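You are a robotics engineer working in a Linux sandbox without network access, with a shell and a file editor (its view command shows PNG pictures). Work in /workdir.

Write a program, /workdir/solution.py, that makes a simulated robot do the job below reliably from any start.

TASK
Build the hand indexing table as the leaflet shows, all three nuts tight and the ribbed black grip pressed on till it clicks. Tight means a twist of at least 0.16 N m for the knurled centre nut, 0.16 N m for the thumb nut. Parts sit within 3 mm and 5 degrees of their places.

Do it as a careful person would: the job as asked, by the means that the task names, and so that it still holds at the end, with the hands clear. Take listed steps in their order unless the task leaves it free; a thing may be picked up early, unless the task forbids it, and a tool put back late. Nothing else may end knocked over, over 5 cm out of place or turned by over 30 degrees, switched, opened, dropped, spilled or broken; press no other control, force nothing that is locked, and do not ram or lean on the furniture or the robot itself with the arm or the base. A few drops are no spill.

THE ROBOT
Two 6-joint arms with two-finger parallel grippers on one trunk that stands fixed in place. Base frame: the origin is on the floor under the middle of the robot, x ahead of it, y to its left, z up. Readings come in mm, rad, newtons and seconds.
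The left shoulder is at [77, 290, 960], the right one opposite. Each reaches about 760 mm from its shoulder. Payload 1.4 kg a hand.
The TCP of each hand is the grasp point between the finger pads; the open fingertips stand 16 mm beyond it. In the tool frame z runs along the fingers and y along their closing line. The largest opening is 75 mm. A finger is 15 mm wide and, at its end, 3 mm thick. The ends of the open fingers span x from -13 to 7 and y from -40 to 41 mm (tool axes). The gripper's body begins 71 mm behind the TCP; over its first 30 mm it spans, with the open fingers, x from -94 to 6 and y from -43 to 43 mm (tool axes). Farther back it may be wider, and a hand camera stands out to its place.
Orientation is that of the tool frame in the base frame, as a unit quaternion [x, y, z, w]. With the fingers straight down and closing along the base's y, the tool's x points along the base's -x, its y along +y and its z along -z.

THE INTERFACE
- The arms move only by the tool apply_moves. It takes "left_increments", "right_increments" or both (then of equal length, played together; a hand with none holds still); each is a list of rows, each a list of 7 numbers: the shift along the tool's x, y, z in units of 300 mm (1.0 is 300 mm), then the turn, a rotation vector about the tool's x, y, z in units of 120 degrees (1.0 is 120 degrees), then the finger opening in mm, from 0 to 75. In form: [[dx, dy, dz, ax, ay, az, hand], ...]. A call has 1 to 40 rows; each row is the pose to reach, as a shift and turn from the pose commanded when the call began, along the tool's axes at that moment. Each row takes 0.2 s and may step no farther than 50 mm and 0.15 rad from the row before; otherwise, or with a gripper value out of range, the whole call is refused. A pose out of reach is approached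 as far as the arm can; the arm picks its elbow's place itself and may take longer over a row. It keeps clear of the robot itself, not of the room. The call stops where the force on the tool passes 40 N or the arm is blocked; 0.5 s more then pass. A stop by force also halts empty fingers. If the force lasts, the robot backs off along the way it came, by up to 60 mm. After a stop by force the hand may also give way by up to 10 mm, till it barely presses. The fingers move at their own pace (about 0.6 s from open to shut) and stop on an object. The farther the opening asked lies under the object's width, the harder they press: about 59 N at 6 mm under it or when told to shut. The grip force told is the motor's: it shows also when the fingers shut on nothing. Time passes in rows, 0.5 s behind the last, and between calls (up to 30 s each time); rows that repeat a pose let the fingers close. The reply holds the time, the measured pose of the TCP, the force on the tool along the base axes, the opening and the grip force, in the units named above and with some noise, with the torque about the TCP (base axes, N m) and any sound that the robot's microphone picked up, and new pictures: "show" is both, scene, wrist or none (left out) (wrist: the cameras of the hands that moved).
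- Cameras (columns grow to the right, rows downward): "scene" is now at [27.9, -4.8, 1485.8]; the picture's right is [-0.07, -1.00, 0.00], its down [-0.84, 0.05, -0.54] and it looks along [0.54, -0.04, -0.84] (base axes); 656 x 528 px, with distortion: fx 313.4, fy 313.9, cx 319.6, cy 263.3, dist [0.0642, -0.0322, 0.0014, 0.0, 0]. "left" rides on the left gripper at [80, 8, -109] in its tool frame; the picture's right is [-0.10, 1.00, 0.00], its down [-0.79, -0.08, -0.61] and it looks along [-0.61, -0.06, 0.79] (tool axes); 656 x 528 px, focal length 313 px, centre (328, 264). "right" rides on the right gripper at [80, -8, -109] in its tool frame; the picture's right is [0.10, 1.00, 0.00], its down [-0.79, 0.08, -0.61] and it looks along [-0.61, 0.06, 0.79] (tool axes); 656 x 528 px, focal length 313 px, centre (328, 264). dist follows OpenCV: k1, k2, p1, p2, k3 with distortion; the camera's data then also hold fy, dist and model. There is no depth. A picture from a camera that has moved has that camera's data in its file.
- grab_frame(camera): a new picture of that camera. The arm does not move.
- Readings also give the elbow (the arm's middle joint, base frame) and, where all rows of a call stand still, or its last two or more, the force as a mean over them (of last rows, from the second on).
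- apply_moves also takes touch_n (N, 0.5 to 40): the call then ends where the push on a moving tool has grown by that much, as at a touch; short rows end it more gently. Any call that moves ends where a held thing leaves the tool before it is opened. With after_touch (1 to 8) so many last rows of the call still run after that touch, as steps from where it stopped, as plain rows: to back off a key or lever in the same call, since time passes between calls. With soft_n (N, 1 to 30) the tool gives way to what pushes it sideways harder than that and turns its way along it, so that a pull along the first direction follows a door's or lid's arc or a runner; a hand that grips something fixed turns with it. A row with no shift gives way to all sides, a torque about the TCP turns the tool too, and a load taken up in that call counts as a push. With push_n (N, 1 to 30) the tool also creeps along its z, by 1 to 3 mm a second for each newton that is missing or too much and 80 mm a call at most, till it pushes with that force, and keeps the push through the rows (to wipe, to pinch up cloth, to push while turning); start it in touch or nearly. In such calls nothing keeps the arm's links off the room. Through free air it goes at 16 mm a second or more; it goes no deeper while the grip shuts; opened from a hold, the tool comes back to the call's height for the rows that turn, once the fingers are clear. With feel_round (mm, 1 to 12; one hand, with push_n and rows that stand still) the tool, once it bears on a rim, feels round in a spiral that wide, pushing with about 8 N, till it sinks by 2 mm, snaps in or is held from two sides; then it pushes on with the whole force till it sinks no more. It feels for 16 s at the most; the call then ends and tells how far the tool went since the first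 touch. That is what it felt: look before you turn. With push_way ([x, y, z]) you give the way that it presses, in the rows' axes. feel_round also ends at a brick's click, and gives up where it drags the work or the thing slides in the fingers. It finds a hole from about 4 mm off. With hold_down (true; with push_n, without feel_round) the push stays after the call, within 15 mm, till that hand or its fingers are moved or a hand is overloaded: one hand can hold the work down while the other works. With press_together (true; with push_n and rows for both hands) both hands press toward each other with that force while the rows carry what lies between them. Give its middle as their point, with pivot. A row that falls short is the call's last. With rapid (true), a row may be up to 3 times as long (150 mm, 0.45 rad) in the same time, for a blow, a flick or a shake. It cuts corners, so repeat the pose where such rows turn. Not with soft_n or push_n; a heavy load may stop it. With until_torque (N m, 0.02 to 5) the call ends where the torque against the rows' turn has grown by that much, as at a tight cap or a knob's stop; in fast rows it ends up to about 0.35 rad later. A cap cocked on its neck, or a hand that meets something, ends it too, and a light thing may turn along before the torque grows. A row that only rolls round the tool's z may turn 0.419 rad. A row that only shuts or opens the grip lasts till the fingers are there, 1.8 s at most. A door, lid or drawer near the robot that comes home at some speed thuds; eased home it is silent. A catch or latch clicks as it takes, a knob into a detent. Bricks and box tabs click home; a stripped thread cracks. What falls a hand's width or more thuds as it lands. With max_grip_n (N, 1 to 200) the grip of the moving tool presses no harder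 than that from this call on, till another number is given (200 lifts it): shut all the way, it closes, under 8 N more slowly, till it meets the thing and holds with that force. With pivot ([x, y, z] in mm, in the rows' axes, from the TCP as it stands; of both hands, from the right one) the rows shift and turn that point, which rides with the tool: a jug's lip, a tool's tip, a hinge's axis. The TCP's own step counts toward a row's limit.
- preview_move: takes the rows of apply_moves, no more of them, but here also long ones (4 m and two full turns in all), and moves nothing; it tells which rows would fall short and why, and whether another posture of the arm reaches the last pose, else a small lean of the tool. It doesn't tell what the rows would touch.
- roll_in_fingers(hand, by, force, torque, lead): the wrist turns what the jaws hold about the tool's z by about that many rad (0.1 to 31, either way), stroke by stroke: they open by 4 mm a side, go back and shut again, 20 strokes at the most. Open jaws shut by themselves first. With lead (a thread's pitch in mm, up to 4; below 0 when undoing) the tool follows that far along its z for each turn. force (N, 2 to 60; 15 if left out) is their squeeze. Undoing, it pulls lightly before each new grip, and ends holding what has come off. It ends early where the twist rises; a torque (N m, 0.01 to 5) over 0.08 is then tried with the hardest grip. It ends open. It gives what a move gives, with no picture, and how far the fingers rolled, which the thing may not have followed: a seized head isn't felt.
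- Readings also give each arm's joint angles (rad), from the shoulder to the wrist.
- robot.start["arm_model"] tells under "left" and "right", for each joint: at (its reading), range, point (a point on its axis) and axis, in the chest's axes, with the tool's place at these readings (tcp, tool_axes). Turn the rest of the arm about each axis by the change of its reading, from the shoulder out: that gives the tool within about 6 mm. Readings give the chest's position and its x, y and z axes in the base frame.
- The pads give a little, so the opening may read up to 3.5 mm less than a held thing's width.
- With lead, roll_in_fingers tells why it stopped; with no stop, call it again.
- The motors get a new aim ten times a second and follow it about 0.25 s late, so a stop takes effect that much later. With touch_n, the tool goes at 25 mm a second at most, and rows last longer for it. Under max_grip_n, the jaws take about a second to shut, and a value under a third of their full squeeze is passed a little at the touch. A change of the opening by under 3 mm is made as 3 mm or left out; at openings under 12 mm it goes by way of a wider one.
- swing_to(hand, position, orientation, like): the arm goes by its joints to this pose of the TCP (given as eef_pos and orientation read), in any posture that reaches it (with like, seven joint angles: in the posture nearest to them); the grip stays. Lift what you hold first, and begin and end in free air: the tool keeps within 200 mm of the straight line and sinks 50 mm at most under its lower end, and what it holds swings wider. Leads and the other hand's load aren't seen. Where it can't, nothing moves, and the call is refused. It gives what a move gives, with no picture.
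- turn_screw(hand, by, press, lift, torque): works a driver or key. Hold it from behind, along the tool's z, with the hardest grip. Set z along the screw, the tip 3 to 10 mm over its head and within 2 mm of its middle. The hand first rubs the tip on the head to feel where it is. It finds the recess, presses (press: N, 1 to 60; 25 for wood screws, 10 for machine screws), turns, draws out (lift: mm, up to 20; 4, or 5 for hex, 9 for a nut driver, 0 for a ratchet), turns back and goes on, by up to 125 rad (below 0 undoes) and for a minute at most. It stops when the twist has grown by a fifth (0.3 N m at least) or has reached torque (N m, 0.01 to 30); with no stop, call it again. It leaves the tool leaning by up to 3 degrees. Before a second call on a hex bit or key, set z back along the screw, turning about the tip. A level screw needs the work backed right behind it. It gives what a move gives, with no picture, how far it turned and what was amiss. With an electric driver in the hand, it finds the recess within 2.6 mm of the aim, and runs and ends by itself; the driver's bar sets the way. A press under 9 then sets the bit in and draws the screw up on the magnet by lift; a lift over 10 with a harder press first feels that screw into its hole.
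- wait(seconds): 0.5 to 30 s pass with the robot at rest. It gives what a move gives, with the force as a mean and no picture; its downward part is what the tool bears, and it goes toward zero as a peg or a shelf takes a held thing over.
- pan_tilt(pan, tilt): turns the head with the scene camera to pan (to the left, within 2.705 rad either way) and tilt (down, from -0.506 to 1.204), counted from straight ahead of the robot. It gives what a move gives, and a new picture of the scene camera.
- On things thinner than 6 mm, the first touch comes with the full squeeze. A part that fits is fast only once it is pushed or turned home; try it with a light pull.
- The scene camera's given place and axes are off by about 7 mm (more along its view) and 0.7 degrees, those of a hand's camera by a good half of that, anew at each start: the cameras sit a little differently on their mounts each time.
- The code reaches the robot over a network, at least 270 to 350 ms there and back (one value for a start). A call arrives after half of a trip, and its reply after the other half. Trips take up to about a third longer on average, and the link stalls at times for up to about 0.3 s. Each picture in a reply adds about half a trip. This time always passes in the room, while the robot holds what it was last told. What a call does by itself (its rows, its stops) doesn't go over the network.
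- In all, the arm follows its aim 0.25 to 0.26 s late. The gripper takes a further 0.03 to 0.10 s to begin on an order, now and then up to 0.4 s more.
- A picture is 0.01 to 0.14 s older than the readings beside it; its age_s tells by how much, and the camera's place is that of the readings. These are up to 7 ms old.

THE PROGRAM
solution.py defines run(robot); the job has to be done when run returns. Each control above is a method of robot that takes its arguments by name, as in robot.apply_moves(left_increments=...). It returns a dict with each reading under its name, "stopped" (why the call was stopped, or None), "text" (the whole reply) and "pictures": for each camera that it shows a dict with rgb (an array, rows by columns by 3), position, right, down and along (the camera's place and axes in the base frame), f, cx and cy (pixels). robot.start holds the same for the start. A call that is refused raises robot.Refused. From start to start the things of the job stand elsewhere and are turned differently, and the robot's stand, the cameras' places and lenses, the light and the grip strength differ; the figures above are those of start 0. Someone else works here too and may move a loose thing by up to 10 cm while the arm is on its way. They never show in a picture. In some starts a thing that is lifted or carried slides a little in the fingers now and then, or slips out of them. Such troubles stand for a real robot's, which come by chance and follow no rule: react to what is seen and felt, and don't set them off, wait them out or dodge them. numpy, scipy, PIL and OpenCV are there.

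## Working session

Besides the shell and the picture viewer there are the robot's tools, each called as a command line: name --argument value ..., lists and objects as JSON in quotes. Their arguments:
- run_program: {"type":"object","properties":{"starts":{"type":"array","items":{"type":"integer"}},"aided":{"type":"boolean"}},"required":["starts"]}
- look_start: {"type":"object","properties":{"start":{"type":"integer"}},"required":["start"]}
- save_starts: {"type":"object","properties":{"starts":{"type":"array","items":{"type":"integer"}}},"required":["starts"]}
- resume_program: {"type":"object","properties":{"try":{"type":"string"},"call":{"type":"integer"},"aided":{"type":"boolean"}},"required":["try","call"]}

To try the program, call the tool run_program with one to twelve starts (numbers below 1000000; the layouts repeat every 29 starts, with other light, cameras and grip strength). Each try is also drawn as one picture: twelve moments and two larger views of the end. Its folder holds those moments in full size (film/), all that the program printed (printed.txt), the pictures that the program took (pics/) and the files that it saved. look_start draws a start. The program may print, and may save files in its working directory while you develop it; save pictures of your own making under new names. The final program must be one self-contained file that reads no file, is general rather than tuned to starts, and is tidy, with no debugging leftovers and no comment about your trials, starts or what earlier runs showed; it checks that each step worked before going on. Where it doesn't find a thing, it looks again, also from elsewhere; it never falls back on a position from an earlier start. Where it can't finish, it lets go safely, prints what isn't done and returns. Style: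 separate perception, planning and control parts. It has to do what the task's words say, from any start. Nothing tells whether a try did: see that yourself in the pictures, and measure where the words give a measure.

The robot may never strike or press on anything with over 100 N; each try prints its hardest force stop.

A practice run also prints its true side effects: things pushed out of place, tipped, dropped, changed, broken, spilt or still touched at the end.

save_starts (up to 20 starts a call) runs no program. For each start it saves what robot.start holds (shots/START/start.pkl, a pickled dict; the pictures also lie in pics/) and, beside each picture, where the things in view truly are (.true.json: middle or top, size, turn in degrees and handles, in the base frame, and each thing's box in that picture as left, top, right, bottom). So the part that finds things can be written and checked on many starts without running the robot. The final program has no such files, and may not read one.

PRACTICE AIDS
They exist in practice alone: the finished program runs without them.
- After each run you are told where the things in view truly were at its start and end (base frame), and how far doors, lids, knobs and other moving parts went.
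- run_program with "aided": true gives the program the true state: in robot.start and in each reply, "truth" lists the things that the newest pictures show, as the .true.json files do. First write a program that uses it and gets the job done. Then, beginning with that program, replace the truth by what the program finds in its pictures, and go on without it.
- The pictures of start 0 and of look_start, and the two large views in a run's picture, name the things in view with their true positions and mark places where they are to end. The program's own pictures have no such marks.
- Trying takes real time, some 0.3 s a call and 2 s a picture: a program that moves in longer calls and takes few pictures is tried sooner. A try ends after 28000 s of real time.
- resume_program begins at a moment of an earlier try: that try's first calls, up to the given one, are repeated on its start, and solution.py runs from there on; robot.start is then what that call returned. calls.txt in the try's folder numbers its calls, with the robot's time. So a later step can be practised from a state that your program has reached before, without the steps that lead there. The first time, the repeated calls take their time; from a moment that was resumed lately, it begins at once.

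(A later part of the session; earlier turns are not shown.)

```bash
cd /workdir; ls; wc src/*.py; cat mk.sh final.sh; cat src/a_geometry.py src/b_models.py
```

```text
__pycache__
a.txt
b.txt
base.pkl
base2.pkl
built.py
cal1.py
cal2.py
cal3.py
cal4.py
cal5.py
cal6.py
cal7.py
cal8.py
crop.py
dbg.py
dev.py
dv.py
e1.py
e2.py
ed.py
exp1.py
explib.py
final.sh
fitdev.py
fr.py
hand.pkl
kin.py
lay29.pkl
layouts.pkl
leaf29.pkl
lf.py
lg.sh
lw.py
m.png
m2.png
mk.sh
mklay.py
mo.py
o0150_base.jpg
o0385_base.jpg
pics
pv.py
runs
shots
shp.py
shp2.py
shp3.py
sim.py
solution.py
src
src_bak_0830
src_bak_0940
src_bak_1245
src_old
start0
t1.py
t10.py
t11.py
t12.py
t13.py
t14.py
t15.py
t16.py
t17.py
t18.py
t19.py
t2.py
t20.py
t21.py
t22.py
t3.py
t4.py
t5.py
t6.py
t7.py
t8.py
t9.py
tr.sh
util.py
v.py
x1.py
x2.py
x3.py
x4.py
x5.py
x6.py
x7.py
x8.py
x9.py
x_drop.py
x_lay.py
zo.py
   200    967   7614 src/a_geometry.py
   157   1114   7343 src/b_models.py
   280   1986  15506 src/c_vision.py
   128    938   6855 src/d_parts.py
   130    840   6749 src/e_arm_model.py
   311   2062  16426 src/f_world.py
   110    789   6524 src/fx_hunt.py
   427   3152  24503 src/g_planning.py
   174   1000   8653 src/h_control.py
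   332   1872  16563 src/i_skills.py
   263   1210  11743 src/j_job.py
  2512  15930 128479 total
#!/bin/bash
# mk.sh [try snapshot]
cd /workdir; cat src/*.py dbg.py $X > solution.py
if [ -n "$1" ]; then echo "RESUME='/workdir/runs/$1/snap$2.pkl'" >> solution.py; else echo "RESUME=None" >> solution.py; fi
python3 -m py_compile solution.py && echo built
#!/bin/bash
# the program without development lines
cd /workdir; cat src/*.py | grep -v '^\s*log(\|^\s*snapshot(' > solution.py; python3 -m py_compile solution.py && echo clean built; awk 'length>120' solution.py | wc -l
from collections import Counter, namedtuple
from contextlib import suppress
from copy import copy
from dataclasses import dataclass, field
from functools import cached_property, lru_cache
from itertools import compress, islice

import cv2
import numpy as np
from scipy.spatial import ConvexHull
from scipy.spatial.transform import Rotation

DEG = np.pi / 180
X, Y, Z = np.eye(3)


# ======================================================================================
# Geometry: poses are 4 x 4 matrices in mm; a twist is [shift, rotation vector]
# ======================================================================================

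def unit(v):
    return v / np.maximum(np.linalg.norm(v, axis=-1, keepdims=True), 1e-12)


def rot(vector):
    vector = np.asarray(vector, float)
    return Rotation.from_rotvec(vector.reshape(-1, 3)).as_matrix().reshape(vector.shape + (3,))


def rotvec(R):
    return Rotation.from_matrix(R).as_rotvec()


def pose(p=(0, 0, 0), R=None):
    T = np.eye(4)
    T[:3, 3] = p
    if R is not None:
        T[:3, :3] = R
    return T


def flat(x, y, z, yaw=0.0):
    return pose((x, y, z), rot(Z * yaw))


def inv(T):
    return pose(-T[:3, :3].T @ T[:3, 3], T[:3, :3].T)


def carry(T, points):
    return np.asarray(points, float) @ T[:3, :3].T + T[:3, 3]


def shifted(T, by):
    return pose(by) @ T


def from_twist(twist):
    return pose(twist[:3], rot(twist[3:]))


def to_twist(T):
    return np.r_[T[:3, 3], rotvec(T[:3, :3])]


def heading(T):
    return np.arctan2(T[1, 0], T[0, 0])


def wrap(angle, period=2 * np.pi):
    return (angle + period / 2) % period - period / 2


def spin(axis, angle, point=(0, 0, 0)):
    """The motion that turns about an axis through a point; angle may be an array."""
    R = rot(np.multiply.outer(angle, axis))
    T = np.tile(np.eye(4), R.shape[:-2] + (1, 1))
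    T[..., :3, :3], T[..., :3, 3] = R, point - R @ np.asarray(point, float)
    return T


def angle_about(axis, a, b):
    """The turn about an axis that brings direction a nearest to b; all may be arrays."""
    return np.arctan2((axis * np.cross(a, b)).sum(-1), (a * b).sum(-1) - (axis * a).sum(-1) * (axis * b).sum(-1))


def apart(A, B):
    """The distance and the angle between two poses."""
    twist = to_twist(inv(A) @ B)
    return np.linalg.norm(twist[:3]), np.linalg.norm(twist[3:])


class Solid:
    """A convex body given by its corners, with its faces and points along its edges."""

    def __init__(self, corners, colour, sharp=25 * DEG, spacing=1.2):
        self.corners, self.colour = np.asarray(corners, float), colour
        hull = ConvexHull(self.corners)
        self.planes = np.unique(hull.equations.round(5), axis=0)
        rows = []
        for face, (triangle, neighbours) in enumerate(zip(hull.simplices, hull.neighbors)):
            for k, other in enumerate(neighbours):
                n1, n2 = hull.equations[face, :3], hull.equations[other, :3]
                if other < face or n1 @ n2 > 0.99999:
                    continue
                a, b = self.corners[np.delete(triangle, k)]
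                count = max(1, round(np.linalg.norm(b - a) / spacing))
                for s in (np.arange(count) + 0.5) / count:
                    rows.append(np.r_[a + s * (b - a), unit(b - a), n1, n2, n1 @ n2 < np.cos(sharp)])
        self.edges = np.array(rows)


def ring(radius, count=None):
    count = count or int(np.clip(4 * round(radius * 0.7), 16, 64))
    angles = (np.arange(count) + 0.5) * 2 * np.pi / count
    return radius / np.cos(np.pi / count) ** 0.8 * np.c_[np.cos(angles), np.sin(angles)]


def box(xs, ys, zs, colour):
    return Solid([(x, y, z) for x in xs for y in ys for z in zs], colour)


def rod(radius, span, colour, at=(0, 0), axis=2):
    """A cylinder along a coordinate axis; at gives its other two coordinates."""
    return Solid(np.vstack([np.insert(ring(radius) + at, axis, end, axis=1) for end in span]), colour)


def hole(radius, centre, normal):
    """The rim of a round opening, as edge points."""
    normal = np.asarray(normal, float)
    u = unit(np.cross(normal, X if abs(normal[0]) < 0.9 else Y))
    spokes = unit(ring(radius, int(max(16, 5 * radius))) @ np.array([u, np.cross(normal, u)]))
    normals = np.tile(normal, (len(spokes), 1))
    return np.c_[centre + radius * spokes, np.cross(normal, spokes), normals, normals, np.ones(len(spokes))]


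def line(a, b, normal, spacing=1.2):
    """A straight edge drawn on a face, as edge points."""
    a, b = np.asarray(a, float), np.asarray(b, float)
    count = max(1, round(np.linalg.norm(b - a) / spacing))
    return np.array([np.r_[a + s * (b - a), unit(b - a), normal, normal, 1] for s in (np.arange(count) + 0.5) / count])


class Shape:
    """A rigid thing made of convex solids; marks are further edges, plain solids show none."""

    def __init__(self, solids, marks=(), plain=()):
        self.solids, self.marks = list(solids) + list(plain), marks
        self.planes = np.vstack([s.planes for s in self.solids])
        self.starts = np.cumsum([0] + [len(s.planes) for s in self.solids[:-1]])
        self.corners = np.vstack([s.corners for s in self.solids])
        self.colours = np.array([s.colour for s in self.solids])
        edges = np.vstack([s.edges for s in solids] + list(marks) + [np.zeros((0, 13))])
        p, n1, n2 = edges[:, :3], edges[:, 6:9], edges[:, 9:12]
        a, b, c = (self.distance(p + 0.05 * d) < 0 for d in (n1 - n2, n2 - n1, n1 + n2))
        seam = (edges[:, 12] > 0) & (np.abs((n1 * n2).sum(1)) < 0.9) & (a.astype(int) + b + c != 0)
        seam &= ~(c & (a != b))
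        self.edges = edges[~seam & (self.distance(p) > -0.15)]

    @cached_property
    def probes(self):
        """Points all over the shape's edges, about 3 mm apart."""
        points = np.vstack([self.corners] + [s.edges[:, :3] for s in self.solids])
        return points[np.unique((points / 3).round(), axis=0, return_index=True)[1]]

    @cached_property
    def bounds(self):
        return self.corners.min(0), self.corners.max(0)

    @cached_property
    def middle(self):
        return np.mean(self.bounds, axis=0)

    def distance(self, points):
        """About how far points lie outside the shape; negative inside."""
        heights = points @ self.planes[:, :3].T + self.planes[:, 3]
        return np.maximum.reduceat(heights, self.starts, axis=1).min(1)

    def cast(self, origin, rays):
        """For each ray the multiple of it at which it enters the shape, and the solid hit."""
        slope = (rays @ self.planes[:, :3].T).astype(np.float32)
        slope[slope == 0] = 1e-9
        t = -(self.planes[:, :3] @ origin + self.planes[:, 3]).astype(np.float32) / slope
        enter = np.maximum.reduceat(np.where(slope < 0, t, -np.inf), self.starts, axis=1)
        leave = np.minimum.reduceat(np.where(slope > 0, t, np.inf), self.starts, axis=1)
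        enter = np.where((enter < leave) & (enter > 0), enter, np.inf)
        return enter.min(1), enter.argmin(1)


def gap(a, place_a, b, place_b, enough=15.0):
    """About how far two shapes are apart, up to enough; negative where they overlap."""
    result = enough
    for shape, other, T in ((a, b, inv(place_a) @ place_b), (b, a, inv(place_b) @ place_a)):
        (low, high), hull = shape.bounds, carry(T, other.corners)
        if (hull.min(0) > high + enough).any() or (hull.max(0) < low - enough).any():
            return enough
        points = carry(T, other.probes)
        points = points[((points > low - result) & (points < high + result)).all(1)]
        result = shape.distance(points).min(initial=result)
    return result


# ======================================================================================
# Models: each part's axes are those it has in the finished table. The table's own frame
# has its origin on the bench under the spindle, x away from the robot and z up.
# ======================================================================================

BENCH = 740.0
WORM_X, WORM_Z, PEDESTAL_Y, PIN_SPACING = -43.6, 36.6, 44.0, 17.0


def lathe(profile, colour, at=(0, 0), axis=2, sharp=25 * DEG):
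    """A convex turned body from (radius, place along the axis) pairs."""
    count = len(ring(profile[0][0]))
    return Solid(np.vstack([np.insert(ring(r, count) + at, axis, h, axis=1) for r, h in profile]), colour, sharp)


def base_shape():
    def outline(inset, z):
        return [(x + (10 - inset) * np.cos(a), y + (10 - inset) * np.sin(a), z)
                for k, (x, y) in enumerate([(46, 50), (-70, 50), (-70, -50), (46, -50)])
                for a in (90 * k + np.arange(0, 91, 15)) * DEG]

    solids = [Solid(outline(0, 0) + outline(0, 12.5) + outline(1.5, 14), "grey"),
              rod(7.9, (14, 84.5), "light"), rod(3.9, (84.5, 93), "light")]
    for s in (1, -1):
        across = (s * PEDESTAL_Y - 6.9, s * PEDESTAL_Y + 6.9)
        solids += [lathe([(4.75, 14), (4.75, 14.5), (2.8, 16.3)], "dark", at, sharp=55 * DEG)
                   for at in ((43, s * 47), (-69, s * 18))]
        solids += [box((WORM_X + t * 10.4, WORM_X + t * 23.9), across, (14, 36.6), "grey") for t in (1, -1)]
        solids += [box((WORM_X - 10.4, WORM_X + 10.4), across, (14, 23.3), "grey"),
                   rod(2.85, (36.6, 45.8), "light", (WORM_X + PIN_SPACING, s * PEDESTAL_Y)),
                   rod(2.9, (36.6, 58.1), "light", (WORM_X - PIN_SPACING, s * PEDESTAL_Y))]
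    return Shape(solids)


def bearing_shape():
    return Shape([rod(23.8, (12.2, 17), "steel"), rod(23.8, (0, 4.8), "steel")],
                 [hole(8.1, 17 * Z, Z), hole(8.1, 0 * Z, -Z)], [rod(21.3, (4.8, 12.2), "dark")])


def wheel_shape():
    return Shape([rod(33.6, (0, 11.8), "brass"), rod(17.8, (11.8, 30), "brass")], [hole(8.1, 30 * Z, Z), hole(8.1, 0 * Z, -Z)])


def plate_shape():
    marks = [hole(8.3, 26 * Z, Z), hole(8.3, 0 * Z, -Z)]
    for k in range(4):
        slot = carry(flat(0, 0, 12, k * np.pi / 2), [(45, 3.75, 0), (24, 3.75, 0), (24, -3.75, 0), (45, -3.75, 0)])
        marks += [line(a, b, Z) for a, b in zip(slot, slot[1:])]
    return Shape([rod(47.55, (0, 12), "steel"), rod(17.8, (12, 26), "steel")], marks)


def nut_shape(radius, collar, bore, colour):
    return Shape([rod(radius, (3.4, 14), colour), rod(collar, (0, 3.4), colour)],
                 [hole(bore, 14 * Z, Z), hole(bore, 0 * Z, -Z)])


def arch(radius, centre, side, up):
    """The half of a hole's rim that lies up (1) or down (-1) from its centre, on a face towards side * y."""
    rim = hole(radius, np.array(centre), side * Y)
    rim[:, 9:12] = -up * Z
    return rim[(rim[:, 2] - centre[2]) * up > 0]


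def shell_shape():
    solids, marks = [], []
    for s in (1, -1):
        solids += [box((s * 6, s * 10.2), (-7.5, 7.5), (3.2, 16), "brass")]
        solids += [box((s * 6, s * 13.05), (t * 7.5, t * 11.25), (0, 16), "brass") for t in (1, -1)]
        marks += [arch(6, (0, s * 11.25, 16), s, -1), line((-6, s * 11.25, 0), (6, s * 11.25, 0), s * Y)]
    return Shape(solids, marks, [box((-6, 6), (-11.25, 11.25), (3.2, 10), "brass")])


def clamp_shape():
    legs = [box((s * 6, s * 23.95), (-6.9, 6.9), (0, 6), "red") for s in (1, -1)]
    holes = [hole(3.15, np.array([s * PIN_SPACING, 0, z]), n) for s in (1, -1) for z, n in ((15.4, Z), (0, -Z))]
    shape = Shape([box((-23.95, 23.95), (-6.9, 6.9), (6, 15.4), "red")] + legs, holes)
    notch = (np.abs(shape.edges[:, 0]) < 6.1) & (np.abs(shape.edges[:, 2] - 3.1) < 3)
    shape.edges = np.vstack([shape.edges[~notch]] + [arch(6, (0, s * 6.9, 0), s, 1) for s in (1, -1)])
    return shape


def worm_shape():
    """The thread's outline is too jagged to serve as an edge."""
    spans = ((5.95, (-61, 55.8)), (4.9, (-74.6, -61)), (8.9, (-31.4, -26.9)), (8.9, (26.9, 31.4)))
    return Shape([rod(r, span, "steel", axis=1) for r, span in spans], plain=[rod(10.7, (-17.8, 17.8), "steel", axis=1)])


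def cradle_solids():
    posts = [box((s * 6.5, s * 15.9), (t * 39.9, t * 47.9), (-16.3, 2.4), "light") for s in (1, -1) for t in (1, -1)]
    return [box((-20, 20), (-56, 56), (-16.7, -16.3), "light")] + posts


def grip_solids():
    return [lathe([(20, 11), (20, -8.6), (18.4, -10.2)], "dark", axis=1)]


def grip_marks():
    return [hole(4.4, 11 * Y, Y), hole(12.5, -10.2 * Y, -Y)]


def stand_solids():
    rails = [box((s * 13.6, s * 18.7), (-17.8, 17.8), (-20.6, -16.1), "light") for s in (1, -1)]
    return [box((-26, 26), (-20, 20), (-21, -20.6), "light")] + rails


def gear_shape():
    return Shape([rod(26, (0, 18), "orange")], [hole(5.5, 18 * Z, Z)])


def leaflet_shape():
    """A leaning card; its top edge hardly shows against the wall."""
    side = [(0, 0), (193, 0), (134, 265)]
    shape = Shape([Solid([(x, y, z) for x, z in side for y in (-210, 210)], "light", spacing=6)])
    shape.edges = shape.edges[shape.edges[:, 2] < 200]
    return shape


@lru_cache(maxsize=None)
def finger_shape(opening):
    """The two fingers at a whole number of millimetres apart, in the tool's frame."""
    # z, x at the camera's side, x at the back, y inside, y outside
    sections = [(15.5, 6, -6.5, 0, 2.8), (-5, 6, -24, 0.3, 6.5), (-11, 6, -30, 0.5, 7.6), (-50, 7, -78, 2.5, 24),
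                (-64, 7, -94, 3, 25.5)]
    return Shape([], plain=[
        Solid([(x, s * (y + opening / 2), c[0]) for c in pair for x in c[1:3] for y in c[3:]], "dark", spacing=3)
        for s in (1, -1) for pair in zip(sections, sections[1:])])


def wrist_shape():
    """The gripper's body, the wrist behind it, and the camera on its stalk."""
    boxes = [((-94, 9), (-46, 46), (-101, -61)), ((-84, -4), (-42, 42), (-215, -101)),
             ((-4, 80), (-14, 14), (-140, -108)), ((66, 106), (-28, 28), (-142, -100))]
    return Shape([], plain=[Solid([(x, y, z) for x in xs for y in ys for z in zs], "dark", spacing=4)
                            for xs, ys, zs in boxes])


@lru_cache(maxsize=None)
def hand_marks(opening):
    """The edges of the hand that its own camera sees."""
    lines = [([(5.44, -0.69, 15), (6.33, 2.36, 15), (5.84, 7.48, -11.3), (6.3, 23.6, -51.2)], X),
             ([(5.44, -0.69, 15), (8.86, 2.55, -50)], X),
             ([(-5.89, -0.08, 15), (-23.57, 0.31, -5), (-39.59, 1.63, -22)], -Y)]
    marks = [hole(1.08, np.array([2.13, y, -80.0]), -Z) for y in (-19.94, 0, 19.94)] * 3
    for flip in ([1, 1, 1], [1, -1, 1]):
        for points, normal in lines:
            points = (points + Y * opening / 2) * flip
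            marks += [line(a, b, normal * flip) for a, b in zip(points, points[1:])]
    return Shape([], marks, [box((-84, -4), (-42, 42), (-215, -150), "dark")])


BASE, LEAFLET, WRIST = base_shape(), leaflet_shape(), wrist_shape()
PALM = Shape([], plain=WRIST.solids[:2])
LEAFLET_FOOT = Shape([Solid([(x, y, z) for x, z in ((0, 0), (25, 0), (25, 50)) for y in (-210, 210)], "light")])
PLATFORM = Shape([], plain=[Solid([(x, y, z) for x in (-100, 173) for y in (-420, 420) for z in (700, 915)], "dark",
                                  spacing=8)])
```

```bash
cd /workdir; cat src/c_vision.py src/d_parts.py
```

```text
# ======================================================================================
# Perception I: one picture. Colours tell roughly where a thing is, edges tell exactly.
# A "body" is a pair of a shape and its pose; here poses are in the camera's frame.
# ======================================================================================

COLOURS = ["bench", "light", "steel", "grey", "dark", "red", "brass", "orange"]
Fit = namedtuple("Fit", "T cov support count")


def ramp(value, low, high):
    return np.clip((value - low) / (high - low), 0, 1)


def root(cov):
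    values, vectors = np.linalg.eigh(cov)
    return vectors * np.sqrt(np.maximum(values, 1e-12))


class View:
    """A picture without distortion; T is the pose of its camera."""

    def __init__(self, picture):
        self.rgb, self.f = picture["rgb"], picture["f"]
        self.centre = np.array([picture["cx"], picture["cy"]]) - 0.5
        if picture.get("dist") is not None:
            given, ideal = (np.array([[self.f, 0, self.centre[0]], [0, fy, self.centre[1]], [0, 0, 1]])
                            for fy in (picture.get("fy", self.f), self.f))
            self.rgb = cv2.undistort(self.rgb, given, np.asarray(picture["dist"], float), None, ideal)
        axes = np.c_[picture["right"], picture["down"], picture["along"]]
        self.T = pose(picture["position"], Rotation.from_matrix(axes).as_matrix())
        self.size = np.array(self.rgb.shape[1::-1])
        self.image = cv2.GaussianBlur(np.sqrt(self.rgb.astype(np.float32) / 255 + 0.02), (0, 0), 0.6)

    def project(self, points):
        return points[..., :2] / np.maximum(points[..., 2:], 1) * self.f + self.centre

    def rays(self, pixels):
        return np.concatenate([(pixels - self.centre) / self.f, np.ones(pixels.shape[:-1] + (1,))], -1)

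    def shows(self, pixels, border=3):
        return ((pixels > border) & (pixels < self.size - 1 - border)).all(-1)

    @staticmethod
    def sample(image, pixels):
        pixels = pixels.astype(np.float32)
        return cv2.remap(image, pixels[..., 0], pixels[..., 1], cv2.INTER_LINEAR, borderMode=cv2.BORDER_REPLICATE)

    @cached_property
    def colours(self):
        """How well each pixel suits each of COLOURS, judged against the green bench near it."""
        r, g, b = cv2.split(np.log(cv2.GaussianBlur(self.rgb.astype(np.float32), (0, 0), 0.6) + 8))
        tones = np.dstack([r - g, b - g, g])
        lit = g > min(np.log(50), np.median(g))
        green = lit & (r - g < np.percentile((r - g)[lit], 2) + 0.09)
        sums = cv2.GaussianBlur(np.dstack([tones, np.ones_like(g)]) * green[..., None], (0, 0), 25)
        bench = (sums[..., :3] + 0.02 * np.median(tones[green], axis=0)) / (sums[..., 3:] + 0.02)
        redness, blueness, brightness = cv2.split((tones - bench).astype(np.float32))
        red = ramp(redness + 0.6 * blueness, 0.33, 0.48)
        warm = ramp(-blueness, 0.1, 0.25) * (1 - red)
        orange = ramp(redness - 0.75 + 0.58 * np.exp(1.4 * blueness), -0.04, 0.04)
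        clipped = ramp(r, np.log(240), np.log(255))
        black = ramp(-brightness, 0.55, 0.85) * (1 - red)
        neutral = ramp(redness, 0.06, 0.15) * (1 - warm) * (1 - red)
        light = neutral * ramp(brightness, -0.3, -0.05)
        dark = np.maximum(neutral * (0.45 + 0.55 * ramp(-brightness, 0.1, 0.35)), black)  # black may glare grey
        glint = neutral * ramp(brightness, 0.15, 0.4)
        other = np.maximum.reduce([ramp(redness, 0.06, 0.15), warm, black])
        return np.dstack([1 - other, light, np.maximum(light, 0.4 * other * (1 - warm) * (1 - red)),
                          neutral * (0.5 + 0.5 * ramp(blueness, 0.08, 0.18)), dark, red,
                          np.maximum(warm * (1 - 0.5 * orange), 0.5 * glint),
                          np.maximum(warm * (0.5 + 0.5 * np.maximum(orange, 0.8 * clipped)), 0.5 * glint)])

    @cached_property
    def edge_directions(self):
        """The picture's gradient directions, as doubled angles so that both polarities count."""
        image = cv2.GaussianBlur(self.image, (0, 0), 1.0)
        gx, gy = cv2.Sobel(image, -1, 1, 0) / 8, cv2.Sobel(image, -1, 0, 1) / 8
        xx, xy, yy = (gx * gx).sum(2), (gx * gy).sum(2), (gy * gy).sum(2)
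        return cv2.GaussianBlur(np.dstack([xx - yy, 2 * xy]) / (xx + yy + 0.02 ** 2)[..., None], (0, 0), 1.2)

    def cover(self, bodies, grow=2):
        """The pixels that the bodies take up."""
        mask = np.zeros(self.rgb.shape[:2], np.uint8)
        for shape, T in bodies:
            for solid in shape.solids:
                points = carry(T, solid.corners)
                if points[:, 2].max() > 20:
                    points[:, 2] = np.maximum(points[:, 2], 5)
                    cv2.fillConvexPoly(mask, cv2.convexHull(self.project(points).round().astype(np.int32)), 1)
        return cv2.dilate(mask, np.ones((2 * grow + 1,) * 2, np.uint8)) > 0

    def backdrop(self, bodies):
        """For each pixel how far off the nearest body is, and how well its colour, or else the bench's, shows there."""
        depth, explained = np.full(self.rgb.shape[:2], np.inf), self.colours[..., 0].copy()
        for shape, T in bodies:
            back, colours = inv(T), np.array([COLOURS.index(colour) for colour in shape.colours])
            for pixels in np.array_split(np.argwhere(self.cover([(shape, T)], 0)), 30):
                distance, solid = shape.cast(back[:3, 3], self.rays(pixels[:, ::-1]) @ back[:3, :3].T)
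                nearer = distance < depth[tuple(pixels.T)]
                v, u = pixels[nearer].T
                depth[v, u] = distance[nearer]
                explained[v, u] = 1 if shape is LEAFLET else self.colours[v, u, colours[solid[nearer]]]
        return depth, explained


def template(view, shape, T):
    """Points on a body with the colour each should show, and points of the bench round it."""
    outline = view.project(carry(T, shape.corners))
    step = max(0.7, np.sqrt(cv2.contourArea(cv2.convexHull(outline.astype(np.float32))) / 130),
               np.sqrt(np.prod(np.ptp(outline, axis=0)) / 1200))
    blur = round(1.6 / step)
    low, high = outline.min(0) - (blur + 2.5) * step, outline.max(0) + (blur + 3) * step
    pixels = np.stack(np.meshgrid(*(np.arange(a, b, step) for a, b in zip(low, high))), -1)
    rays, back = view.rays(pixels).reshape(-1, 3), inv(T)
    depth, solid = shape.cast(back[:3, 3], rays @ back[:3, :3].T)
    inside = np.isfinite(depth)
    away = cv2.distanceTransform((~inside).reshape(pixels.shape[:2]).astype(np.uint8), cv2.DIST_L2, 3).ravel()
    keep = inside | ((away > blur + 0.5) & (away < blur + 2.5))
    colour = np.where(inside, np.array([COLOURS.index(c) for c in shape.colours])[solid], 0)
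    return (rays * np.where(inside, depth, T[2, 3])[:, None])[keep], colour[keep]


def likeness(view, points, colour, hidden, enough=0.7):
    """How well a template, laid at each of several places, suits the picture: 0 to 1. It counts less where not
    enough of it is in view."""
    pixels = view.project(points)
    u, v = np.moveaxis(np.clip(pixels.round(), 0, view.size - 1).astype(int), -1, 0)
    seen = view.shows(pixels) & ~hidden[v, u]
    suits = view.colours[v, u, colour] * seen
    body, bench = colour > 0, colour == 0
    share = seen[..., body].sum(-1) / max(1, body.sum())
    within = suits[..., body].sum(-1) / (seen[..., body].sum(-1) + 1)
    around = (suits[..., bench].sum(-1) + 3) / (seen[..., bench].sum(-1) + 5)
    return within * around * ramp(share, 0.1, enough) * (0.8 + 0.2 * share)


def search(view, shape, rest, turns, low, high, hidden, count=4):
    """The best (likeness, pose in the room) of a shape that lies as in rest, within a rectangle."""
    corners = carry(rest, shape.corners)
    extent, middle = np.ptp(corners, axis=0), (corners.min(0) + corners.max(0)) / 2
    step = np.clip(extent[:2].min() / 7, 2.5, 8)
    yaws = np.linspace(*turns, 1 + int(np.ptp(turns) * extent[:2].max() / (3 * step)))
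    places = np.mgrid[low[0]:high[0]:step, low[1]:high[1]:step, 0:1].reshape(3, -1).T
    camera = inv(view.T)
    centres = carry(camera, places + middle * Z)
    pixels = view.project(centres)
    ahead = view.shows(pixels) & (centres[:, 2] > extent.max() / 2 + 30)
    places, pixels = places[ahead], pixels[ahead].astype(int)
    hint = view.colours[..., COLOURS.index(shape.colours[0])] * ~hidden
    places = places[cv2.blur(hint, (7, 7))[pixels[:, 1], pixels[:, 0]] > 0.2]
    scores, best_yaws = np.zeros(len(places)), np.zeros(len(places))
    cells = (places[:, :2] // 80) @ [1, 1000]
    for cell in np.unique(cells):
        group = np.flatnonzero(cells == cell)
        centre = places[group].mean(0)
        shifts = (places[group] - centre) @ camera[:3, :3].T
        for yaw in yaws:
            points, colour = template(view, shape, camera @ flat(*centre, yaw) @ pose(-middle * [1, 1, 0]) @ rest)
            score = likeness(view, points + shifts[:, None], colour, hidden)
            best_yaws[group] = np.where(score > scores[group], yaw, best_yaws[group])
            scores[group] = np.maximum(score, scores[group])
            if score.max() < 0.1:
                break
    found = []
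    while len(found) < count and scores.max(initial=0) > 0.15:
        k = scores.argmax()
        found.append((scores[k], flat(*places[k], best_yaws[k]) @ pose(-middle * [1, 1, 0]) @ rest))
        scores[np.linalg.norm(places - places[k], axis=1) < 0.6 * extent[:2].max()] = 0
    return found


def home_in(view, shape, guess, cov, hidden, count):
    """Some poses in which a body's colours suit the picture best, bred from a very uncertain guess."""
    random, spread = np.random.default_rng(0), root(cov)
    mean, scatter = np.zeros(6), 1.6 * np.eye(6)
    for _ in range(7):
        T = guess @ from_twist(spread @ mean)
        points, colour = template(view, shape, T)
        trials = mean + random.standard_normal((900, 6)) @ scatter.T
        twists = trials @ spread.T
        moved = carry(inv(T), points) @ rot(twists[:, 3:]).transpose(0, 2, 1) + twists[:, None, :3]
        score = likeness(view, carry(guess, moved), colour, hidden) - 0.003 * (trials ** 2).sum(1)
        best = trials[np.argsort(-score)[:60]]
        mean, scatter = best.mean(0), 1.15 * root(np.cov(best.T))
    return [guess @ from_twist(spread @ trial) for trial in (mean, *best[:count - 1])]


def edge_normals(view, T, edges):
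    along = unit(view.project(carry(T, edges[:, :3] + 0.05 * edges[:, 3:6])) - view.project(carry(T, edges[:, :3])))
    return np.c_[-along[:, 1], along[:, 0]]


def visible_edges(view, shape, T, others=()):
    """A body's creases and outlines that neither it nor the other bodies hide."""
    eye, edges = inv(T)[:3, 3], shape.edges
    a, b = ((edges[:, k:k + 3] * (eye - edges[:, :3])).sum(1) > 0 for k in (6, 9))
    edges = edges[(a != b) | (a & (edges[:, 12] > 0))]
    points = carry(T, edges[:, :3])
    keep = (points[:, 2] > 20) & view.shows(view.project(points))
    edges, points = edges[keep], points[keep]
    keep = shape.cast(eye, edges[:, :3] - eye)[0] > 1 - 1 / points[:, 2]
    edges, points = edges[keep], points[keep]
    pixels, normals, depth = view.project(points), edge_normals(view, T, edges), points[:, 2:]
    keep = np.ones(len(edges), bool)
    for other, place in others:
        back = inv(place)
        for side in (-2, 2):
            rays = (view.rays(pixels + side * normals) * depth) @ back[:3, :3].T
            keep &= other.cast(back[:3, 3], rays)[0] > 1 - 1.5 / depth[:, 0]
    return edges[keep]


def edge_candidates(view, pixels, normals, reach):
    """Offsets and strengths of the four clearest picture edges across each model edge."""
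    steps, along = np.arange(-reach - 1, reach + 1.01, 0.5), np.c_[normals[:, 1], -normals[:, 0]]
    at = pixels[:, None] + steps[:, None] * normals[:, None]
    a, b, c = (view.sample(view.image, at + k * along[:, None]) for k in (-1.2, 0, 1.2))
    mean = (a + b + c) / 3
    slope = np.linalg.norm(mean[:, 2:] - mean[:, :-2], axis=2)
    sideways = np.linalg.norm(a - c, axis=2)[:, 2:-2] / 2.4
    left, peak, right = slope[:, :-2], slope[:, 1:-1], slope[:, 2:]
    strength = (peak > left) * (peak >= right) * peak ** 4
    strength /= (peak ** 2 + 0.03 ** 2) * (peak ** 2 + 4 * sideways ** 2 + 1e-9)
    offset = steps[2:-2] + 0.25 * (left - right) / np.minimum(left - 2 * peak + right, -1e-6)
    best = np.argsort(-strength, axis=1)[:, :4]
    strength = np.take_along_axis(strength, best, 1)
    return np.where(strength > 0, np.take_along_axis(offset, best, 1), 0), strength


def edge_motion(view, T, edges, normals):
    """Pixels that each edge moves across itself for a twist of the body."""
    points = carry(T, edges[:, :3])
    gain = (np.c_[normals, -(normals * points[:, :2]).sum(1) / points[:, 2]] * view.f / points[:, 2:]) @ T[:3, :3]
    return np.c_[gain, np.cross(edges[:, :3], gain)]


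def slide(view, shape, T, cov, others, reach):
    """The pose moved to where its edges, slid over the picture by up to reach pixels, lie best."""
    edges = visible_edges(view, shape, T, others)
    if len(edges) < 8:
        return T
    edges = edges[::max(1, len(edges) // 250)]
    n, spread = edge_normals(view, T, edges), root(cov)
    shifts = np.mgrid[-reach:reach + 1:1.5, -reach:reach + 1:1.5].reshape(2, -1).T
    found = view.sample(view.edge_directions, view.project(carry(T, edges[:, :3]))[:, None] + shifts)
    agreement = found[..., 0] * (n[:, :1] ** 2 - n[:, 1:] ** 2) + found[..., 1] * 2 * n[:, :1] * n[:, 1:]
    J, weight = edge_motion(view, T, edges, n) @ spread, 10 / len(edges)
    wanted = n @ shifts[agreement.mean(0).argmax()]
    return T @ from_twist(spread @ np.linalg.solve(np.eye(6) + weight * J.T @ J, weight * J.T @ wanted))


def fit_edges(view, shape, guess, cov, others=(), reaches=(8, 4, 2.5), start=None):
    """The likeliest pose of a body, given a guess with the covariance of its twist."""
    spread = root(cov)
    u = np.zeros(6) if start is None else np.linalg.solve(spread, to_twist(inv(guess) @ start))
    for reach in reaches:
        T = guess @ from_twist(spread @ u)
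        edges = visible_edges(view, shape, T, others)
        if len(edges) < 12:
            return Fit(guess, cov, 0.0, 0)
        normals = edge_normals(view, T, edges)
        offset, strength = edge_candidates(view, view.project(carry(T, edges[:, :3])), normals, reach)
        J, change = edge_motion(view, T, edges, normals) @ spread, np.zeros(6)
        for sigma in np.geomspace(reach / 2, max(0.45, reach / 8), 10):
            weight = strength * np.exp(-0.5 * ((offset - (J @ change)[:, None]) / sigma) ** 2)
            weight /= (weight.sum(1, keepdims=True) + 0.25) * sigma ** 2 * (1 + len(edges) / 150)
            information = np.eye(6) + (J.T * weight.sum(1)) @ J
            change = np.linalg.solve(information, J.T @ (weight * offset).sum(1) - u)
        u = u + change
    support = (strength * np.exp(-0.5 * ((offset - (J @ change)[:, None]) / 0.6) ** 2)).max(1).mean()
    return Fit(guess @ from_twist(spread @ u), spread @ np.linalg.solve(information, spread.T), support, len(edges))


def locate(view, shape, guess, cov, others=(), reach=12):
    """fit_edges from the guess itself and from the best slide of it; the better of the two."""
    starts = (None, slide(view, shape, guess, cov, others, reach))
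    return max((fit_edges(view, shape, guess, cov, others, (6, 3.5, 2.5), start) for start in starts),
               key=lambda fit: fit.support)


# ======================================================================================
# Models: the kinds of part, how they may lie, how they may be held and where they go
# ======================================================================================

LEANS = np.arange(-20, 51, 5)


@dataclass(eq=False)
class Grasp:
    T: np.ndarray  # the tool's pose in the part's frame
    width: float
    cost: float


def leaning(lean):
    """The hand's orientation with the fingers down and leaning by so many degrees towards x, the camera behind."""
    return rot(-Y * lean * DEG) @ np.diag([-1.0, 1, -1])


def pinches(at, width, yaw=0, leans=LEANS, cost=0.0):
    """Grasps from above with the fingers' lowest point over at; with yaw 0 they close along y."""
    grasps = []
    for lean in leans:
        R, tip = leaning(lean), np.array([2, 0, 6.2 * np.sign(lean)]) * np.sin(lean * DEG)
        grasps.append(Grasp(flat(*at, yaw * DEG) @ pose(tip - 15.5 * R[:, 2], R), width, cost + (lean / 25) ** 2))
    return grasps


def turns(axis, degrees):
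    return spin(axis, np.arange(0, 360, degrees) * DEG)


def set_down(shape, R):
    """The pose in which a shape that is turned by R touches the bench, with its middle over the origin."""
    return pose([*-(R @ shape.middle)[:2], BENCH - (shape.corners @ R[2]).min()], R)


class Rest:
    """A way in which a part may lie on the bench: with a direction of its own pointing down."""

    def __init__(self, kind, down):
        self.kind, self.down = kind, down
        axis = X if down[2] else np.cross(down, -Z)
        R = rot(axis * np.arccos(-down[2]))
        self.T = pose((set_down(kind.shape, R)[2, 3] + kind.underside) * Z, R)
        self.same, self.alike = (some[some[:, :3, :3] @ down @ down > 0.999] for some in (kind.same, kind.alike))
        self.yaws = (0, 2 * np.pi / len(self.same) if len(self.same) <= 2 else 0)  # headings that look different

    @cached_property
    def grasps(self):
        """Plain grasps from above."""
        corners = carry(self.T, self.kind.shape.corners)
        at, size = [*carry(self.T, self.kind.shape.middle)[:2], BENCH + 3], np.ptp(corners, axis=0)
        return [Grasp(inv(self.T) @ grasp.T, width, grasp.cost) for yaw, width in ((0, size[1]), (90, size[0]))
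                for grasp in pinches(at, width, yaw) if width < 55]

    @cached_property
    def tippings(self):
        """Grasps in which the part can be tipped by a right angle towards its usual rest, with its pose after it."""
        shape, down, found = self.kind.shape, self.down, []
        others = [rest.down for rest in self.kind.rests[:2] if abs(rest.down @ down) < 0.01]
        for new_down in others[:1]:
            reaches = [n * min(((shape.corners - shape.middle) @ n).max() - 6.9, 5) for n in (down, new_down)]
            for before, after in ((-38, 46), (46, -38)):
                z = np.cos(before * DEG) * down + np.sin(abs(before) * DEG) * new_down
                x = np.sign(before) * unit(down - z * (z @ down))
                R = np.c_[x, np.cross(z, x), z]
                grasp = Grasp(pose(shape.middle + sum(reaches) - 15.5 * z, R), np.ptp(shape.corners @ R[:, 1]), 0)
                found.append((grasp, set_down(shape, leaning(after) @ R.T)))
        return found


@dataclass(eq=False)
class Kind:
    name: str
    shape: Shape
    weight: float  # N
    seats: list = ()  # places in the table's frame; none for a thing that is no part of the table
    grasps: list = ()
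    same: np.ndarray = field(default_factory=lambda: turns(Z, 180))  # the turns after which it is held the same way
    alike: np.ndarray = None  # the turns after which it may be fitted just as well
    entry: float = 0.0  # how far from its seat it first meets the table
    way: np.ndarray = field(default_factory=lambda: -Z)  # the direction in which it goes on
    falls: tuple = ()  # the directions that may point down after a fall; first one at right angles to -z
    underside: float = 0.0  # how far it reaches below its shape
    twists: tuple = (0,)  # degrees by which a rough look may mistake its heading
    crispness: float = 1.0  # how clearly its edges show on the bench
    squeeze: float = 0.0  # of a nut: the grip in N with which the fingers slip on it only when it is well tight
    holder: "Kind" = None  # what it lies in at first; both have the same frame

    def __post_init__(self):
        self.alike = self.same if self.alike is None else self.alike
        self.rests = [Rest(self, down) for down in (-Z, *self.falls)]
        if self.holder:
            self.nested = Shape(self.shape.solids + self.holder.shape.solids, self.shape.marks)


def both_sides(x, z):
    return [pose((x, s * PEDESTAL_Y, z)) for s in (1, -1)]


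GEAR = Kind("sample gear", gear_shape(), 1.0, same=turns(Z, 10))
CRADLE = Kind("worm's cradle", Shape(cradle_solids()), 0.4, underside=3.3)
STAND = Kind("grip's stand", Shape(stand_solids()), 0.2, underside=3)
BEARING = Kind("thrust bearing", bearing_shape(), 1.6, [pose(14 * Z)], pinches((0, 0, 4), 47), turns(Z, 10),
               entry=79, falls=(X,))
WHEEL = Kind("worm wheel", wheel_shape(), 4.2, [pose(31 * Z)], pinches((0, 0, 15.5), 35), turns(Z, 10),
             entry=62, falls=(Z,))
SHELL = Kind("half shell", shell_shape(), 0.3, both_sides(WORM_X, 20.7),
             pinches((0, 0, 3), 22.5) + pinches((0, 0, 3), 26, 90, cost=1), entry=16, falls=(X, Y, Z), twists=(0, 90))
WORM = Kind("worm shaft", worm_shape(), 1.9, [pose((WORM_X, 0, WORM_Z))],
            [g for yaw, cost in ((90, 1.5), (-90, 0)) for g in pinches((0, -68, -7), 10, yaw, LEANS[::2], cost)],
            turns(Y, 7.5), entry=8, underside=-0.4, crispness=0.7, holder=CRADLE)
CLAMP = Kind("saddle clamp", clamp_shape(), 0.2, both_sides(WORM_X, 36.6),
             pinches((0, 0, 5), 48, 90) + pinches((-15, 0, 5), 14, cost=1) + pinches((15, 0, 5), 14, cost=1),
             entry=21.5, falls=(Y, Z))
THUMB_NUT = Kind("thumb nut", nut_shape(12.3, 7, 3.15, "dark"), 0.2, both_sides(WORM_X - PIN_SPACING, 53),
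                 pinches((0, 0, 3.5), 24), turns(Z, 10), entry=5.2, falls=(X, Z), squeeze=38)
GRIP = Kind("hand grip", Shape(grip_solids(), grip_marks()), 0.3, [pose((WORM_X, -72, WORM_Z))],
            [g for yaw in (90, -90) for g in pinches((0, -1, -8), 40, yaw, np.arange(-20, 41, 10))],
            turns(Y, 7.5), entry=14, way=Y, falls=(Y, -Y), holder=STAND)
PLATE = Kind("face plate", plate_shape(), 2.5, [pose(61 * Z)], pinches((0, 0, 14), 34.5), turns(Z, 10), turns(Z, 90),
             entry=32, falls=(Z,), twists=tuple(range(0, 90, 10)))
CENTRE_NUT = Kind("centre nut", nut_shape(15.85, 9, 4.15, "orange"), 0.3, [pose(87 * Z)], pinches((0, 0, 3.5), 31),
                  turns(Z, 10), entry=6, falls=(X, Z), squeeze=31)
STEPS = [BEARING, WHEEL, SHELL, WORM, CLAMP, THUMB_NUT, GRIP, PLATE, CENTRE_NUT]
```

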